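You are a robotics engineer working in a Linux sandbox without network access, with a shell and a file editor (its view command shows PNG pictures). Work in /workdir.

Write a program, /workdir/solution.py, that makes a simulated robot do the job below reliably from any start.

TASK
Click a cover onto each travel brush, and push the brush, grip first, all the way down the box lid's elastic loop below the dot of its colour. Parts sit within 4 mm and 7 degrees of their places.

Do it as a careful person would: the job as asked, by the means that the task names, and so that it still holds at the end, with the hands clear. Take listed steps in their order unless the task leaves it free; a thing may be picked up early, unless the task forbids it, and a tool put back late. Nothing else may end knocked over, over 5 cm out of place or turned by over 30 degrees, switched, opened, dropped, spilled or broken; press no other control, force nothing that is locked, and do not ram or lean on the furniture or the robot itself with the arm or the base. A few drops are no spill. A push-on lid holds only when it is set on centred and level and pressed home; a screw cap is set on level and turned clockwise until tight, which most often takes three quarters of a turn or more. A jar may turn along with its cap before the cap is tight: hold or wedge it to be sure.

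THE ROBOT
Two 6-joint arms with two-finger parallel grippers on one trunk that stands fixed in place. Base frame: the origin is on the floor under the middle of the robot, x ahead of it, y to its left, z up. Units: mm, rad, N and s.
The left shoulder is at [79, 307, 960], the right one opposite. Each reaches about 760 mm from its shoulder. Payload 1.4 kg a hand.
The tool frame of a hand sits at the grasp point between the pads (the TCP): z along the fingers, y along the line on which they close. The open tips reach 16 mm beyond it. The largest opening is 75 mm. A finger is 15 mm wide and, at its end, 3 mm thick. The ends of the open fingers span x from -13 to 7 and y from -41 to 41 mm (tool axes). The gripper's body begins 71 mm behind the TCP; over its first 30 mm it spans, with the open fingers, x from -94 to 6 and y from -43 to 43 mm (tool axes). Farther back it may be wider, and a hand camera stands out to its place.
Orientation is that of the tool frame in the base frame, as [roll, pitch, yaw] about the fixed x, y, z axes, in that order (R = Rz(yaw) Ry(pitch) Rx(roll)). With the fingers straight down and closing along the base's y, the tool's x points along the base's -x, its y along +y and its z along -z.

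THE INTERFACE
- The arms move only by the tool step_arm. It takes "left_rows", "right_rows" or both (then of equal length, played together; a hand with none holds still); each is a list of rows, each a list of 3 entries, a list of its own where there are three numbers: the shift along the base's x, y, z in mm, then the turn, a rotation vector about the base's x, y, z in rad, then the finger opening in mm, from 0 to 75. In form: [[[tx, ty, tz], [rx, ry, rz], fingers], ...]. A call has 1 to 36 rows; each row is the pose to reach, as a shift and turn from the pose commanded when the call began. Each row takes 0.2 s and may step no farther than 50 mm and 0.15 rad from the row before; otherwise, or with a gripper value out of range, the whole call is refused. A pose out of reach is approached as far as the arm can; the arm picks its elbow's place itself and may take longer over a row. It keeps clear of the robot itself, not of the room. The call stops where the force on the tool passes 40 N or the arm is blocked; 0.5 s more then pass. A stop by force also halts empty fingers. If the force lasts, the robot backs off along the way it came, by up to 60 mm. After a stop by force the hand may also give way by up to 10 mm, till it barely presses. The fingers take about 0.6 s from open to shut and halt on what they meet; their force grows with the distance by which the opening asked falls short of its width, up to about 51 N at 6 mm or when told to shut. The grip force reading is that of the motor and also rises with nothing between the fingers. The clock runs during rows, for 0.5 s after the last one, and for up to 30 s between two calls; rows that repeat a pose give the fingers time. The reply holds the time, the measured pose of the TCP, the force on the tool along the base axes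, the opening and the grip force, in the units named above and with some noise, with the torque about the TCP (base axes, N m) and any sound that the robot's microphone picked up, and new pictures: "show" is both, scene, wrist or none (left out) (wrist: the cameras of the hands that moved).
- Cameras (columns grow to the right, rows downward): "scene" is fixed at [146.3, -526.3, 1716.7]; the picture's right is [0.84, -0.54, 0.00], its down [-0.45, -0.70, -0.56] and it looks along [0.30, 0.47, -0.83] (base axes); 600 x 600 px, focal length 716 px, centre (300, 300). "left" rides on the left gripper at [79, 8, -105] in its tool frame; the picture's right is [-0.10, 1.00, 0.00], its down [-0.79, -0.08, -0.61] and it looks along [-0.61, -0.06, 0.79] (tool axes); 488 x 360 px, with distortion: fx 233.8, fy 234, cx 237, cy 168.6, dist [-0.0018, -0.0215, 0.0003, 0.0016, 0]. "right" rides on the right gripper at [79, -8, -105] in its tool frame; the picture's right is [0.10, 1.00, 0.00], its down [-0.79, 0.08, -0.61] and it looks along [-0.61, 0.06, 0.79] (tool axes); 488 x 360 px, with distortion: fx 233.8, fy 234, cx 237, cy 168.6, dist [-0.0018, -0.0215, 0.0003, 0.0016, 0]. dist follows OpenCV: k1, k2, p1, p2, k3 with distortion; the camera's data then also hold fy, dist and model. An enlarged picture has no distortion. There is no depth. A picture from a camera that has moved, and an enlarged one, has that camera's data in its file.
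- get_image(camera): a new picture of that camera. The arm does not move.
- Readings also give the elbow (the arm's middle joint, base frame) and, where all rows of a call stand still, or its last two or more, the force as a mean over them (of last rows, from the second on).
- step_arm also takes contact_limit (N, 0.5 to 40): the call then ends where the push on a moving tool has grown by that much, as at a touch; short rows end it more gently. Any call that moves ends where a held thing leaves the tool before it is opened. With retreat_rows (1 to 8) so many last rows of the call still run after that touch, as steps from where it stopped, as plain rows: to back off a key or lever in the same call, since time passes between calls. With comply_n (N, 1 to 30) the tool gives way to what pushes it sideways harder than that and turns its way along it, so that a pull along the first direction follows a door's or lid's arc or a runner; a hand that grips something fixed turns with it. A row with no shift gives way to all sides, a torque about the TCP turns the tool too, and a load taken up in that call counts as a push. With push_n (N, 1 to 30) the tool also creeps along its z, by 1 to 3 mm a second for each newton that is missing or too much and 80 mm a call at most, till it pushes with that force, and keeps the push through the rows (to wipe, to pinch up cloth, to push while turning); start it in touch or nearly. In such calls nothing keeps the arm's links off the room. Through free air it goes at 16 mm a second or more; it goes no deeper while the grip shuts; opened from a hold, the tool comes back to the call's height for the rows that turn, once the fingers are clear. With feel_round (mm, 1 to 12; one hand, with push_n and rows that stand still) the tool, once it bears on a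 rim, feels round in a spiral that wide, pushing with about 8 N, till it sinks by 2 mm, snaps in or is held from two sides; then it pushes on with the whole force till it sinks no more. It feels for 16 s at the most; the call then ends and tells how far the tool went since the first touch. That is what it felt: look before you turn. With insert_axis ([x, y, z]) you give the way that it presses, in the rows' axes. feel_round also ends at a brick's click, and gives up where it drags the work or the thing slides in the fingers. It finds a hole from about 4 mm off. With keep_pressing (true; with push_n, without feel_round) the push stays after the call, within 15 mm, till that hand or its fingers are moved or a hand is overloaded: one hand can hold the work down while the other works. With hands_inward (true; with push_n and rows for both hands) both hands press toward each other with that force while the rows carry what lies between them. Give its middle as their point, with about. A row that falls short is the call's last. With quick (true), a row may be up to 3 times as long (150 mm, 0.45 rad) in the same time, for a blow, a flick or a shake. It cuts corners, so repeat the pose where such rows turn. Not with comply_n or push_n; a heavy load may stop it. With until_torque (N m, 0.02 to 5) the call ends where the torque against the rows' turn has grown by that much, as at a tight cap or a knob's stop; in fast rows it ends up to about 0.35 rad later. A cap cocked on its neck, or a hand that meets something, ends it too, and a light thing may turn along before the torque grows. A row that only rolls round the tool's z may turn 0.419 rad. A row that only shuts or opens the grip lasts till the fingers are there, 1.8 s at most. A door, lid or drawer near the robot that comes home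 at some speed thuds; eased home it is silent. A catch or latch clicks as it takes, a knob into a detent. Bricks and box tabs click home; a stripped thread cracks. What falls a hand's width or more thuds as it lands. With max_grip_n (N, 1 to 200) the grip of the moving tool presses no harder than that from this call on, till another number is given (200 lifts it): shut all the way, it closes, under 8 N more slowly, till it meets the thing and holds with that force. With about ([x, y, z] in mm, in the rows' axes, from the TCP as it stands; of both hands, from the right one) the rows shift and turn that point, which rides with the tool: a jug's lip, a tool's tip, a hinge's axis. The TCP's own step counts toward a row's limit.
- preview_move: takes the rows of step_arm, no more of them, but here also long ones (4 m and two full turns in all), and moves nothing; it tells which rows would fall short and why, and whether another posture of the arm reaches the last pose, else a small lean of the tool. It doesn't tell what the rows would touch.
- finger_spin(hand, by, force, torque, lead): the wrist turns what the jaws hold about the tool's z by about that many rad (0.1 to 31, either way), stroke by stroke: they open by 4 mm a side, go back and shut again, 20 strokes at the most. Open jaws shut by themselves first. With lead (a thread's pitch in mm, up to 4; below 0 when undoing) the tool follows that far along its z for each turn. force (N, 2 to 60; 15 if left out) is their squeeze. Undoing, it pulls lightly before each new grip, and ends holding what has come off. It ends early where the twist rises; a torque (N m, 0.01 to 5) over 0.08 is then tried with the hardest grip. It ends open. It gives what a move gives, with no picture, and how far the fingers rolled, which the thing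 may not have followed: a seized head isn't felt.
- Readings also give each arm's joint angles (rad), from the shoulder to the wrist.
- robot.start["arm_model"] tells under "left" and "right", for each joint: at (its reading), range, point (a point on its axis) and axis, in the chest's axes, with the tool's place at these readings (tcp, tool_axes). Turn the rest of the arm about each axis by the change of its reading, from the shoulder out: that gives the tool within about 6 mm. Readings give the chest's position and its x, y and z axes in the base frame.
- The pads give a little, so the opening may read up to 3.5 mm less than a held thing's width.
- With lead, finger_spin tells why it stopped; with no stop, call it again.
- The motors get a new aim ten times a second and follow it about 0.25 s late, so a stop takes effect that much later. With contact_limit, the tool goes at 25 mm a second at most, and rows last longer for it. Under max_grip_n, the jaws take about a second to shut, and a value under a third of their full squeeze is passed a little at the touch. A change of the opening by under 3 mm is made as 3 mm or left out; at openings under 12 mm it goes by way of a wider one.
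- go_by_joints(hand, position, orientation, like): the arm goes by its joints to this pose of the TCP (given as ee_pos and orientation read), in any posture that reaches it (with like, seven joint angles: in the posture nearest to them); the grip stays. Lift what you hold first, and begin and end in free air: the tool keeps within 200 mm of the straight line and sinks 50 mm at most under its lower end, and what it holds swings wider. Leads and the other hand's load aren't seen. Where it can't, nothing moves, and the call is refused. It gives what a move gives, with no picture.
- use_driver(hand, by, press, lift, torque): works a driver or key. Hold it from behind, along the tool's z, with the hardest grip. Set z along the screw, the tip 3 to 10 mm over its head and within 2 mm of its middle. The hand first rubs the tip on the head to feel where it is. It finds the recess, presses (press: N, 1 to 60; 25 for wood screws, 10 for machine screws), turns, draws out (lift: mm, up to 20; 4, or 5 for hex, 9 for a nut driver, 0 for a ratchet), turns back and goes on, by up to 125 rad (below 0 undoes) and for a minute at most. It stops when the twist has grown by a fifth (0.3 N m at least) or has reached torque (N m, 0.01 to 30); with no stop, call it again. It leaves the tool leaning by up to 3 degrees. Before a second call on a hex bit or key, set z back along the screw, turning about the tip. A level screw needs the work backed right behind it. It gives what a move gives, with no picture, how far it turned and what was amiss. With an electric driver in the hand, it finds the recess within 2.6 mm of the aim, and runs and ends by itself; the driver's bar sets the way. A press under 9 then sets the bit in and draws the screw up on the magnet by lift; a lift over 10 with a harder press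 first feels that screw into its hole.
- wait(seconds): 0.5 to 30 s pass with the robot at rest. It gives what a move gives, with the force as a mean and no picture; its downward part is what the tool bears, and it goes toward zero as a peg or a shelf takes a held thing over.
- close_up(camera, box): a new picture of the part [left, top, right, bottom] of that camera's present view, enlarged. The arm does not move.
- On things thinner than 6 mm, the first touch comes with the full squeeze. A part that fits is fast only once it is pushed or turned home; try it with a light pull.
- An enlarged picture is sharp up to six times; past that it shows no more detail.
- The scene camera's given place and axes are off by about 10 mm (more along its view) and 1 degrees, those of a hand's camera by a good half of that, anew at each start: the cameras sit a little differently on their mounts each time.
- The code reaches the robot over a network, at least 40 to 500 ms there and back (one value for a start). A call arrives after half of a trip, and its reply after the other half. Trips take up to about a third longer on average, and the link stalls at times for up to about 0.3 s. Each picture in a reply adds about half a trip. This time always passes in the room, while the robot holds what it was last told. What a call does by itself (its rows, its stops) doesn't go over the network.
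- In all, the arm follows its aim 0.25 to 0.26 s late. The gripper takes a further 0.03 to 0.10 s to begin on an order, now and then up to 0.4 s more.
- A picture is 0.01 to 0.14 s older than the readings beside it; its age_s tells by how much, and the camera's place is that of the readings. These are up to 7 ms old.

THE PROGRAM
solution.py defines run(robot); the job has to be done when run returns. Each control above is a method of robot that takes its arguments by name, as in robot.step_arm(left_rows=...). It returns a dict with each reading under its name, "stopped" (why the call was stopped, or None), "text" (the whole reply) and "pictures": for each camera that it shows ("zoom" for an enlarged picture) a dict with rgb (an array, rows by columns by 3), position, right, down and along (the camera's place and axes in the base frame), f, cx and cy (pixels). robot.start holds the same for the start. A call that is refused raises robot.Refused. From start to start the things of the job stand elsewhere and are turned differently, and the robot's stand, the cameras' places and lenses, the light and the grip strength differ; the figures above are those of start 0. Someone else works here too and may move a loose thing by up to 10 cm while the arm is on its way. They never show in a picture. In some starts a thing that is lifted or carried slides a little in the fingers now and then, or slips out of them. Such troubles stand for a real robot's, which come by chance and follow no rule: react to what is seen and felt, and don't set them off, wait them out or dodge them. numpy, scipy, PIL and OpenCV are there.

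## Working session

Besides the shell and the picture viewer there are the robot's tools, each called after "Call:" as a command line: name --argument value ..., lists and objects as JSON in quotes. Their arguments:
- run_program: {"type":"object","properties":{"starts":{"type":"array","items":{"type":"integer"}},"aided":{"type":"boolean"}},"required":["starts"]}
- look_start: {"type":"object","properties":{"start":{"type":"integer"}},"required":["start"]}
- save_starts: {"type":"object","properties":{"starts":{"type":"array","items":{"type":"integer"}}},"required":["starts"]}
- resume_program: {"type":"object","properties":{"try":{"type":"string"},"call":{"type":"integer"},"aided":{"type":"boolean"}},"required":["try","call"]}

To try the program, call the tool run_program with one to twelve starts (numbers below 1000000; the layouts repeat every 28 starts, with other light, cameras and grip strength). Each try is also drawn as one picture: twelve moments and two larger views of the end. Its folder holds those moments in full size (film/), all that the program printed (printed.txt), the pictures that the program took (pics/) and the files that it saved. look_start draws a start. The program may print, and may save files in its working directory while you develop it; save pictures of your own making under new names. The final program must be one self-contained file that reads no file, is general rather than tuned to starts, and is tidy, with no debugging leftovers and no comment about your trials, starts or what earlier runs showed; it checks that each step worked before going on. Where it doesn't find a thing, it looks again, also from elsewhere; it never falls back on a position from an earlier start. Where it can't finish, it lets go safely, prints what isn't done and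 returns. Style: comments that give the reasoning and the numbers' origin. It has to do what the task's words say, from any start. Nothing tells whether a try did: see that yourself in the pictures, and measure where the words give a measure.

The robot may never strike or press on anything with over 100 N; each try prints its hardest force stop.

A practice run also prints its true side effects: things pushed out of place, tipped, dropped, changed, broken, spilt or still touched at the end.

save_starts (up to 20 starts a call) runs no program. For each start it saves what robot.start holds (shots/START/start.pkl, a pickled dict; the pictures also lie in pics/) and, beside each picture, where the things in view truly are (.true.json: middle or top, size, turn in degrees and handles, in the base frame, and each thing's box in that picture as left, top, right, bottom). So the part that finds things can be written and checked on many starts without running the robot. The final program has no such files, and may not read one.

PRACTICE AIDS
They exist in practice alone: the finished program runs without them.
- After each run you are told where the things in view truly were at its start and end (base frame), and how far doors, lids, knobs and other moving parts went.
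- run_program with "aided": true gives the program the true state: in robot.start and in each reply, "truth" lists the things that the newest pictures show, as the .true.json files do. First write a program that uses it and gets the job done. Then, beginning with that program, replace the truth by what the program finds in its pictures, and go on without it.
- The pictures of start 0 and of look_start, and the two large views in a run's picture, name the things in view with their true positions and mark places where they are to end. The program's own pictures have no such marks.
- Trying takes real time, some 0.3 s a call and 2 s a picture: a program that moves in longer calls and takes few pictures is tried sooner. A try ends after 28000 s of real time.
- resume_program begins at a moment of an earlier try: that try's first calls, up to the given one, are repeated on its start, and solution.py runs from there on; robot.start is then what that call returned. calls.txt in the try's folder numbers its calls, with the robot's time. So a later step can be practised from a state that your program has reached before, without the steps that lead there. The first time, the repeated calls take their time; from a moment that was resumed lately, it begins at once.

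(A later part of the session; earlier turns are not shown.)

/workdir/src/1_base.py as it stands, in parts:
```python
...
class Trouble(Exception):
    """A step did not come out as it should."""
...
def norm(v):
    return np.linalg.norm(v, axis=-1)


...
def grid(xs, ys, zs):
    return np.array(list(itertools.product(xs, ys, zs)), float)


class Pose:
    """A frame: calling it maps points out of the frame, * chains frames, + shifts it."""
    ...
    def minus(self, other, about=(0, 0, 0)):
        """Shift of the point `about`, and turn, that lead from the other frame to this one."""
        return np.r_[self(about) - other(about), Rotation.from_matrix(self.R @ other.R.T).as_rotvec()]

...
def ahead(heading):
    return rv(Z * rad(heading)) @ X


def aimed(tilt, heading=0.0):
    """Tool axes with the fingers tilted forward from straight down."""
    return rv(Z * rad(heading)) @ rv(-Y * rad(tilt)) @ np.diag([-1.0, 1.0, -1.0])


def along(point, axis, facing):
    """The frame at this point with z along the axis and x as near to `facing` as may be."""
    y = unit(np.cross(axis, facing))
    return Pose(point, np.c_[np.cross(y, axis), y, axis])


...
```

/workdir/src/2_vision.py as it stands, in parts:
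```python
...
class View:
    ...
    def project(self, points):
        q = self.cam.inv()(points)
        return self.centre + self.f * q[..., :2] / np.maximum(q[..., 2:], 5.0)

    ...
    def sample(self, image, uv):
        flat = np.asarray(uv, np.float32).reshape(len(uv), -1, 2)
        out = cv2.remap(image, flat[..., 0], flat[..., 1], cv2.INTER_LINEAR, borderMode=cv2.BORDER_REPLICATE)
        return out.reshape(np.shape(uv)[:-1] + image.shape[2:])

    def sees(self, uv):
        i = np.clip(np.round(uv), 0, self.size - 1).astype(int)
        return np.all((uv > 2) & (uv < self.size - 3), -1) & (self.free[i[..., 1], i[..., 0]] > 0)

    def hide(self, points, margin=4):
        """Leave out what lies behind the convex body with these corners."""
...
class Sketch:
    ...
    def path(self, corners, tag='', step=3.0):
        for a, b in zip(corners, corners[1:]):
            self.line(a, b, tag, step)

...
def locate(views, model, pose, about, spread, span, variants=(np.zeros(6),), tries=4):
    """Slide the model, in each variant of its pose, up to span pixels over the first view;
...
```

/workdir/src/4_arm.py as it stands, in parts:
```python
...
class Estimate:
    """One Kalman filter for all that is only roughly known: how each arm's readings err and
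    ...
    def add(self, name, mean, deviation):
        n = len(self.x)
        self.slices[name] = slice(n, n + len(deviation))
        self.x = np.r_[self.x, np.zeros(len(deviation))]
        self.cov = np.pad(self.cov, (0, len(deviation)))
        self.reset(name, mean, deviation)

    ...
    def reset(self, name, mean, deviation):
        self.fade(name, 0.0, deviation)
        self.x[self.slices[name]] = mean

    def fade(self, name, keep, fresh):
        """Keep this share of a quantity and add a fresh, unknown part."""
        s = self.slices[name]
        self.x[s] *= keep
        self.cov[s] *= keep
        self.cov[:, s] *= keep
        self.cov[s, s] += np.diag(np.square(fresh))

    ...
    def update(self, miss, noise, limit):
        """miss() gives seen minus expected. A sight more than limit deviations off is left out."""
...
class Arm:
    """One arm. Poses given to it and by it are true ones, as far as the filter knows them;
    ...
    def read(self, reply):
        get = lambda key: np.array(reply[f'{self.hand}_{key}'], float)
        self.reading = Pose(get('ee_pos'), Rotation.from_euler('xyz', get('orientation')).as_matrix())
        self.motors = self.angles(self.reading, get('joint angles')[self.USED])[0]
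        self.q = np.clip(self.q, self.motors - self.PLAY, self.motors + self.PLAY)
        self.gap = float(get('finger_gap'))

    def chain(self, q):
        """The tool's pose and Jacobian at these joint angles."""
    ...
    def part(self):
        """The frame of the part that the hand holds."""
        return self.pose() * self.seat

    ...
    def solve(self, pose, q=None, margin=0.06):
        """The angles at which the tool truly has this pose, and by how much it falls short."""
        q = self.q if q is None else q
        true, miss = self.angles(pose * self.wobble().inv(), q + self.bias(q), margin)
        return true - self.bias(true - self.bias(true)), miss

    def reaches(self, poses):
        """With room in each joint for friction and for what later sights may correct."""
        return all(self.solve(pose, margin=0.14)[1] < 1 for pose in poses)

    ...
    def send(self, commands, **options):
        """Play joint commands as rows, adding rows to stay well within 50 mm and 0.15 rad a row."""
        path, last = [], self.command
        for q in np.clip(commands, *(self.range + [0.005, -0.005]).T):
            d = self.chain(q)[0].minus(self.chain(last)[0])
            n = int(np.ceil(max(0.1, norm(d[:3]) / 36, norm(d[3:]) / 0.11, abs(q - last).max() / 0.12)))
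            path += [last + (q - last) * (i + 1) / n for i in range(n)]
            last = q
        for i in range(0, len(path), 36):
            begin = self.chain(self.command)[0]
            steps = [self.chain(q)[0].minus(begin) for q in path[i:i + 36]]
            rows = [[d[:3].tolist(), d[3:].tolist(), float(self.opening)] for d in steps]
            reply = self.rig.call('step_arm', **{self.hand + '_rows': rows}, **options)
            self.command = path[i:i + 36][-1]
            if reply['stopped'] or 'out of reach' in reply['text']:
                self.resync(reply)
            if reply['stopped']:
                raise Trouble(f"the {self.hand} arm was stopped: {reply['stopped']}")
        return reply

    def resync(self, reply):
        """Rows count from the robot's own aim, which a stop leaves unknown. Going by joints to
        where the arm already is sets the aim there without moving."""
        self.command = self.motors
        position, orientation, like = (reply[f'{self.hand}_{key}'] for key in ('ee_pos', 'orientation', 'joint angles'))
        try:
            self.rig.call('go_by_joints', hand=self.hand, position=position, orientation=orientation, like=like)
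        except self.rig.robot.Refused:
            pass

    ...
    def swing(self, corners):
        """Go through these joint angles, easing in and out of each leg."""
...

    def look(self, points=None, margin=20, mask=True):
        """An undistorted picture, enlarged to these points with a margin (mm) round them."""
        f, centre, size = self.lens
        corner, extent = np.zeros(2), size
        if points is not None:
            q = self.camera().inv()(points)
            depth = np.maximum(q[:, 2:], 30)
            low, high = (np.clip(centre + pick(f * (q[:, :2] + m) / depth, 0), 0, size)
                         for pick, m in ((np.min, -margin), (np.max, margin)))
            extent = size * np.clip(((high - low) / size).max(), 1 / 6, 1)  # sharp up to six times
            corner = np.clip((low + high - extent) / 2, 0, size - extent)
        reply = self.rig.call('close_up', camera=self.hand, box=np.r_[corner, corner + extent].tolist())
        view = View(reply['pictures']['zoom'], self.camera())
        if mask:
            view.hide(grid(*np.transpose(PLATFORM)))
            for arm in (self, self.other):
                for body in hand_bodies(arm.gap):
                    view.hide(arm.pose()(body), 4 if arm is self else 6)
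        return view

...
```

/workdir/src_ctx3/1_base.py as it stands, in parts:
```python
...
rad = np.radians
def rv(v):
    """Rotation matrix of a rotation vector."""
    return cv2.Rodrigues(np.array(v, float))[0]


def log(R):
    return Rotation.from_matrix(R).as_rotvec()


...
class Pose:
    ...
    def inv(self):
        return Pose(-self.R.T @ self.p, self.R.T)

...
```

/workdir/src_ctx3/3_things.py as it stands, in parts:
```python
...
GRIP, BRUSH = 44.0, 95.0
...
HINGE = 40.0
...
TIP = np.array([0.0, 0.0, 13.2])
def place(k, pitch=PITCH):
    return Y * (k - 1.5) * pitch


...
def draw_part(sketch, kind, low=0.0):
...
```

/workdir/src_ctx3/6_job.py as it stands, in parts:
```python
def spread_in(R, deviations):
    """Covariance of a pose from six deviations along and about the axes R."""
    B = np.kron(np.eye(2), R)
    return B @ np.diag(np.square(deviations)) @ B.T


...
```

```bash
cd /workdir && python3 - <<'EOF'
s=open('src/4_arm.py').read()
old=s[s.index("        for i in range(0, len(path), 36):"):s.index("    def resync(self, reply):")]
new='''        begin = self.chain(self.command)[0]
        steps = [self.chain(q)[0].minus(begin) for q in path[:36]]
        rows = [[d[:3].tolist(), d[3:].tolist(), float(self.opening)] for d in steps]
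        reply = self.rig.call('step_arm', **{self.hand + '_rows': rows}, **options)
        self.command = path[:36][-1]
        if reply['stopped'] or 'out of reach' in reply['text']:
            self.resync(reply)
        if reply['stopped']:
            raise Trouble(f"the {self.hand} arm was stopped: {reply['stopped']}")
        return self.send(path[36:], **options) if path[36:] else reply

'''
s=s.replace(old,new)
s=s.replace('''    def look(self, points=None''','''    def frames(self, pose, points):
        """Would the camera have these points in its picture, past the robot's own stand?"""
        f, centre, size = self.lens
        camera = pose * self.mount
        q = camera.inv()(points)
        uv = centre + f * q[:, :2] / np.maximum(q[:, 2:], 1)
        rays = np.linspace(camera.p, points, 20).reshape(-1, 3)
        return np.all((uv > 0) & (uv < size)) and distance_to(rays, [PLATFORM]) > 5

    def look(self, points=None''')
open('src/4_arm.py','w').write(s)
EOF
rm src/5_rig.py src/6_job.py
cat > src/5_rig.py <<'EOF'
# ---------------------------------------------------------------- Moving among the things and seeing them

def slant(seat):
    """Angle between the fingers and a held part's lower end."""
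    return np.degrees(np.arctan2(-seat.R[0, 2], -seat.R[2, 2]))


def seated(angle, height, at):
    """A part's frame in the tool frame: its point at this height lies at the tool point `at`."""
    R = aimed(angle).T
    return Pose(at - R @ (height * Z), R)


def held_at(seat):
    """The height on a held part at which the pads have it."""
    return seat.inv()(TIP / 2)[2]


def hue(colour):
    r, g, b = colour
    return np.arctan2(np.sqrt(3) * (g - b), 2 * r - g - b)


class Rig:
    """The two arms and what is known of the things before them."""
    PARK = {'left': Pose([260, 380, 1010], aimed(5, 10)), 'right': Pose([300, -320, 1010], aimed(5))}
    NAMES = {'stand': 'brush stand', 'pegs': 'peg block', 'lid': 'box'}

    def __init__(self, robot):
        self.robot, self.est = robot, Estimate()
        self.left, self.right = Arm(self, 'left'), Arm(self, 'right')
        self.est.add('table', 740, [8.0])
        self.est.add('slope', rad(35), [0.03])  # of the open lid
        for name in self.NAMES:
            self.est.add(name, 0, [50, 50, 0.3])  # x, y and turn; set when the thing is found
        self.known = set()
        self.holds = {'stand': ['brush'] * 4, 'pegs': ['cover'] * 4, 'lid': [None] * 4}
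        self.sizes = [1.5] * 4  # of the tufts in the stand

    def call(self, name, **arguments):
        reply = getattr(self.robot, name)(**arguments)
        if 'left_ee_pos' in reply:
            self.left.read(reply)
            self.right.read(reply)
        return reply

    def arm_for(self, name):
        return self.left if name == 'stand' else self.right

    def frame(self, name):
        x, y, turn = self.est['lid' if name == 'tray' else name]
        pose = Pose([x, y, self.est['table'][0]], rv(Z * turn))
        return pose * Pose(HINGE * Z, rv(-Y * self.est['slope'][0])) if name == 'lid' else pose

    def model(self, name):
        return draw_lid if name == 'lid' else lambda sketch: draw_block(sketch, name, self.holds[name], self.sizes)

    def corners(self, name):
        return self.frame(name)(grid((0, 219), (-88, 88), [0]) if name == 'lid' else grid((-35, 35), (-85, 85), (0, 100)))

    def standing(self, name, k, heading, height=None):
        """The frame of a part upright at place k of a block, with its mouth at this height."""
        at = self.frame(name)(place(k) + (MOUTH[name] if height is None else height) * Z)
        return along(at, Z, ahead(heading))

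    def obstacles(self):
        """The frame and the boxes of each thing that has been found."""
        names = sorted(self.known) + ['tray'] * ('lid' in self.known)
        return [(self.frame(name), boxes(name, self.holds.get(name))) for name in names]

    def clearance(self, arm, pose, opening=None):
        """The least distance of the hand and its load from the table and all on it."""
        points = hand_points(max(arm.opening, 10) if opening is None else opening, arm.mount.p)
        if arm.load:
            points = np.r_[points, arm.seat(axis_points(arm.load, 16))]
        points = pose(points)
        # While a thing's place is unknown it may be anywhere; the lid's edge, 170 up, is the highest.
        above = points[:, 2].min() - self.est['table'][0] - (0 if len(self.known) == 3 else 170)
        platform = distance_to(points, [PLATFORM]) - 8  # the robot keeps this much off its own stand
        return min(above, platform, *(distance_to(frame.inv()(points), b) for frame, b in self.obstacles()))

    def fits(self, arm, poses, room, opening=None):
        return all(self.clearance(arm, pose, opening) >= room for pose in poses) and arm.reaches(poses)

    def travel(self, arm, goal):
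        """Go to a pose directly or by the lowest arch that passes 15 mm over everything.
        Less room is allowed only close to an end that has less itself."""
        end, miss = arm.solve(goal)
        if miss > 3:
            raise Trouble(f'the {arm.hand} arm cannot reach')
        here = arm.pose()
        ends = [(pose.p, max(0, self.clearance(arm, pose))) for pose in (here, goal)]

        def free(q):
            pose = arm.pose(q)
            return self.clearance(arm, pose) > min(15, *(room - 2 + 0.2 * norm(pose.p - p) for p, room in ends))

        for level in min(here.p[2], goal.p[2]) + np.arange(0, 276, 25):
            a, b = (arm.solve(pose + Z * (level - pose.p[2]), q)[0] if level > pose.p[2] else q
                    for pose, q in ((here, arm.q), (goal, end)))
            if level > 1050 or all(free(q) for q in np.linspace(a, b, 20)):
                break
        arm.swing([a] * (a is not arm.q) + [b] * (b is not end) + [end])

    def park(self, arm):
        if norm(arm.pose().p - self.PARK[arm.hand].p) > 30:
            self.travel(arm, self.PARK[arm.hand])

    def regard(self, arm, point, distance, side=0, steepest=20):
        """Bring the hand's camera to where it sees a point from as steeply above as the arm
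        reaches. The fingers point 20 degrees lower, which keeps them out of the way."""
        self.park(arm.other)
        for farther, lean in itertools.product((1, 1.25), range(steepest, 86, 5)):
            heading = arm.heading(point) + side
            R = aimed(lean - 20, heading)
            goal = Pose(point - farther * distance * aimed(lean, heading)[:, 2] - R @ arm.mount.p, R)
            if self.fits(arm, [goal], 20) and arm.frames(goal, [point - 40 * X]):
                return self.travel(arm, goal)
        if steepest > 0:
            return self.regard(arm, point, distance, side, steepest - 20)
        raise Trouble(f'the {arm.hand} hand cannot get a view')

    def hover(self, arm, x, y):
        """Bring the hand high over a spot, as steep as the wrist allows."""
        poses = [Pose([x, y, 1005], aimed(tilt)) for tilt in range(0, 31, 5)]
        self.travel(arm, next((pose for pose in poses if arm.reaches([pose])), poses[-1]))

    def view(self, arm, points=None, margin=20):
        """A picture in which what the hand holds is left out."""
        view = arm.look(points, margin)
        if arm.load:
            view.hide(arm.part()(grid((-8, 8), (-7, 7), np.add(ENDS[arm.load], (-2, 2)))))
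        return view

    def sight(self, arm, name, wide=False):
        """Look at a thing from where the hand is and take the sight into the filter."""
        about = 90 * X if name == 'lid' else 35 * Z
        view, pose = self.view(arm, self.corners(name), 45 if wide else 12), self.frame(name)
        ray = pose(about) - view.cam.p
        depths, turns = (np.linspace(-0.08, 0.08, 5), range(-24, 25, 4)) if wide else ((-0.03, 0, 0.03), (-3, 0, 3))
        variants = [np.r_[ray * d, Z * rad(a)] for d in depths for a in turns]
        span = min(120, (50 if wide else 20) * view.f / norm(ray))
        fit = locate([view], self.model(name), pose, about, [40, 40, 40, 0.1, 0.1, 0.3], span, variants, 8 if wide else 3)
        if fit.score < 0.55:
            return None
        # The unexplained part of the arm's error is new after about 100 mm of travel.
        far = arm.reading.minus(arm.seen_from)
        keep = np.exp(-(norm(far[:3]) + 200 * norm(far[3:])) / 100)
        self.est.fade(arm.hand + ' wobble', keep, arm.WOBBLE * np.sqrt(1.02 - keep ** 2))
        arm.seen_from = arm.reading
        self.est.fade(name, 1, [0.15, 0.15, 0.001])
        miss = lambda: fit.pose.minus(view.cam * arm.camera().inv() * self.frame(name), about)
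        noise = fit.cov + np.diag([0.2] * 3 + [0.002] * 3) ** 2
        if not self.est.update(miss, noise, 6.0):  # too far off for the arm to be at fault: it was moved
            self.est.reset(name, [*fit.pose.p[:2], np.arctan2(fit.pose.R[1, 0], fit.pose.R[0, 0])], [30, 30, 0.2])
            if not self.est.update(miss, noise, 7.0):
                return None
        return fit

    def check(self, arm, name):
        """Look at a thing again before the hand comes closer: someone may have moved it."""
        before = self.corners(name)
        fit = self.sight(arm, name) or self.sight(arm, name, wide=True)
        if not fit:
            self.known.discard(name)
        if not fit or norm(self.corners(name) - before).max() > 30:
            raise Trouble(f'the {self.NAMES[name]} is not where it was')
        return fit

    def candidates(self, view, name):
        """Places and turns at which a view from above shows a patch of wood of the thing's size."""
        cell, height = 4.0, HINGE if name == 'lid' else 20.0
        x, y = np.meshgrid(np.arange(100, 900, cell), np.arange(-600, 600, cell))
        uv = view.project(np.stack([x, y, 0 * x + self.est['table'][0] + height], -1))
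        r, _, b = np.moveaxis(view.sample(view.rgb, uv).astype(float) + 4, -1, 0)
        seen, warmth = view.sees(uv), np.log(r / b)
        wood = seen * np.where(warmth > np.percentile(warmth[seen], 30) + 0.25, 1.0, -1.0)  # warmer than the table
        long, wide = (420, 176) if name == 'lid' else (70, 170)
        i, j = np.meshgrid(*[np.arange(-60, 61) * cell] * 2)
        found, best = [], []
        for turn in rad(np.arange(-48, 49, 6)):
            u, v = i * np.cos(turn) + j * np.sin(turn), j * np.cos(turn) - i * np.sin(turn)
            out = np.maximum(abs(u) - long / 2, abs(v) - wide / 2)
            inside, ring = out < 0, (out > 6) & (out < 30)
            fill = cv2.filter2D(wood, -1, inside / inside.sum() - ring / ring.sum(), borderType=cv2.BORDER_CONSTANT)
            for k in zip(*np.nonzero((fill == cv2.dilate(fill, np.ones((21, 21)))) & (fill > 0.3))):
                found.append((fill[k], x[k], y[k], turn))
        for _, *at in sorted(found, reverse=True):
            if all(norm(np.subtract(at, other)[:2]) > 70 for other in best):
                best.append(at)
        return best[:4]

    def find(self, name):
        """Search for a thing from above its side of the table, from several places if need be."""
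        arm, y = self.arm_for(name), {'stand': 190, 'pegs': -280, 'lid': -50}[name]
        self.park(arm.other)
        arm.opening = arm.opening if arm.load else 75
        for dx, dy in ((0, 0), (-70, -70), (70, 0), (-30, 90), (0, -130)):
            self.hover(arm, 300 + dx, y + dy)
            for at in self.candidates(self.view(arm), name):
                self.est.reset(name, at, [40, 40, 0.3])
                if self.sight(arm, name, wide=True):
                    return self.known.add(name)
        raise Trouble(f'the {self.NAMES[name]} was not found')

    def calibrate(self, arm):
        """The fingertips need a plain ground to show against, so several spots are tried."""
        for dx, dy in ((0, 0), (60, 40), (-50, -40), (100, -60), (0, 80)):
            self.hover(arm, 300 + dx, dy + (190 if arm is self.left else -280))
            if arm.calibrate():
                return
        raise Trouble(f'the {arm.hand} fingertips were not seen')

    def measure(self, arm, kind, pose, height, deviations, low=-GRIP, size=1.5, own=False):
        """Fit a part that should be near this pose; the deviations hold for its point at this
        height, along its own axes. own: it is the one in this hand."""
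        ends = pose(np.outer(np.maximum(ENDS[kind], low), Z))
        view = (arm.look if own else lambda *a: self.view(arm, *a))(ends, 10 + 2 * max(deviations[:3]))
        turns = [np.r_[0, 0, 0, pose.R[:, 1] * deviations[4] * s] for s in (-1, 0, 1)]
        span = min(100, 3 * max(deviations[:3]) * view.f / norm(pose(height * Z) - view.cam.p))
        model = lambda sketch: draw_part(sketch, kind, low, size)
        return locate([view], model, pose, height * Z, spread_in(pose.R, deviations), span, turns)

    def check_load(self, arm):
        """See how the part lies in the fingers now; it can slide and turn only in the pads' plane."""
        if arm.empty:
            raise Trouble(f'the {arm.hand} hand is empty')
        for deviations in ([1.5, 0.4, 3, 0.01, 0.03, 0.001], [5, 0.5, 9, 0.015, 0.15, 0.001]):
            fit = self.measure(arm, arm.load, arm.part(), held_at(arm.seat), deviations, own=True)
            if fit.score > 0.55:
                seen, end = arm.pose().inv() * fit.pose, ENDS[arm.load][0]
                arm.seat = seated(slant(seen), end, seen(end * Z))
                return fit
        raise Trouble(f'the part in the {arm.hand} hand was not seen')


EOF
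```

```text
(no output)
```

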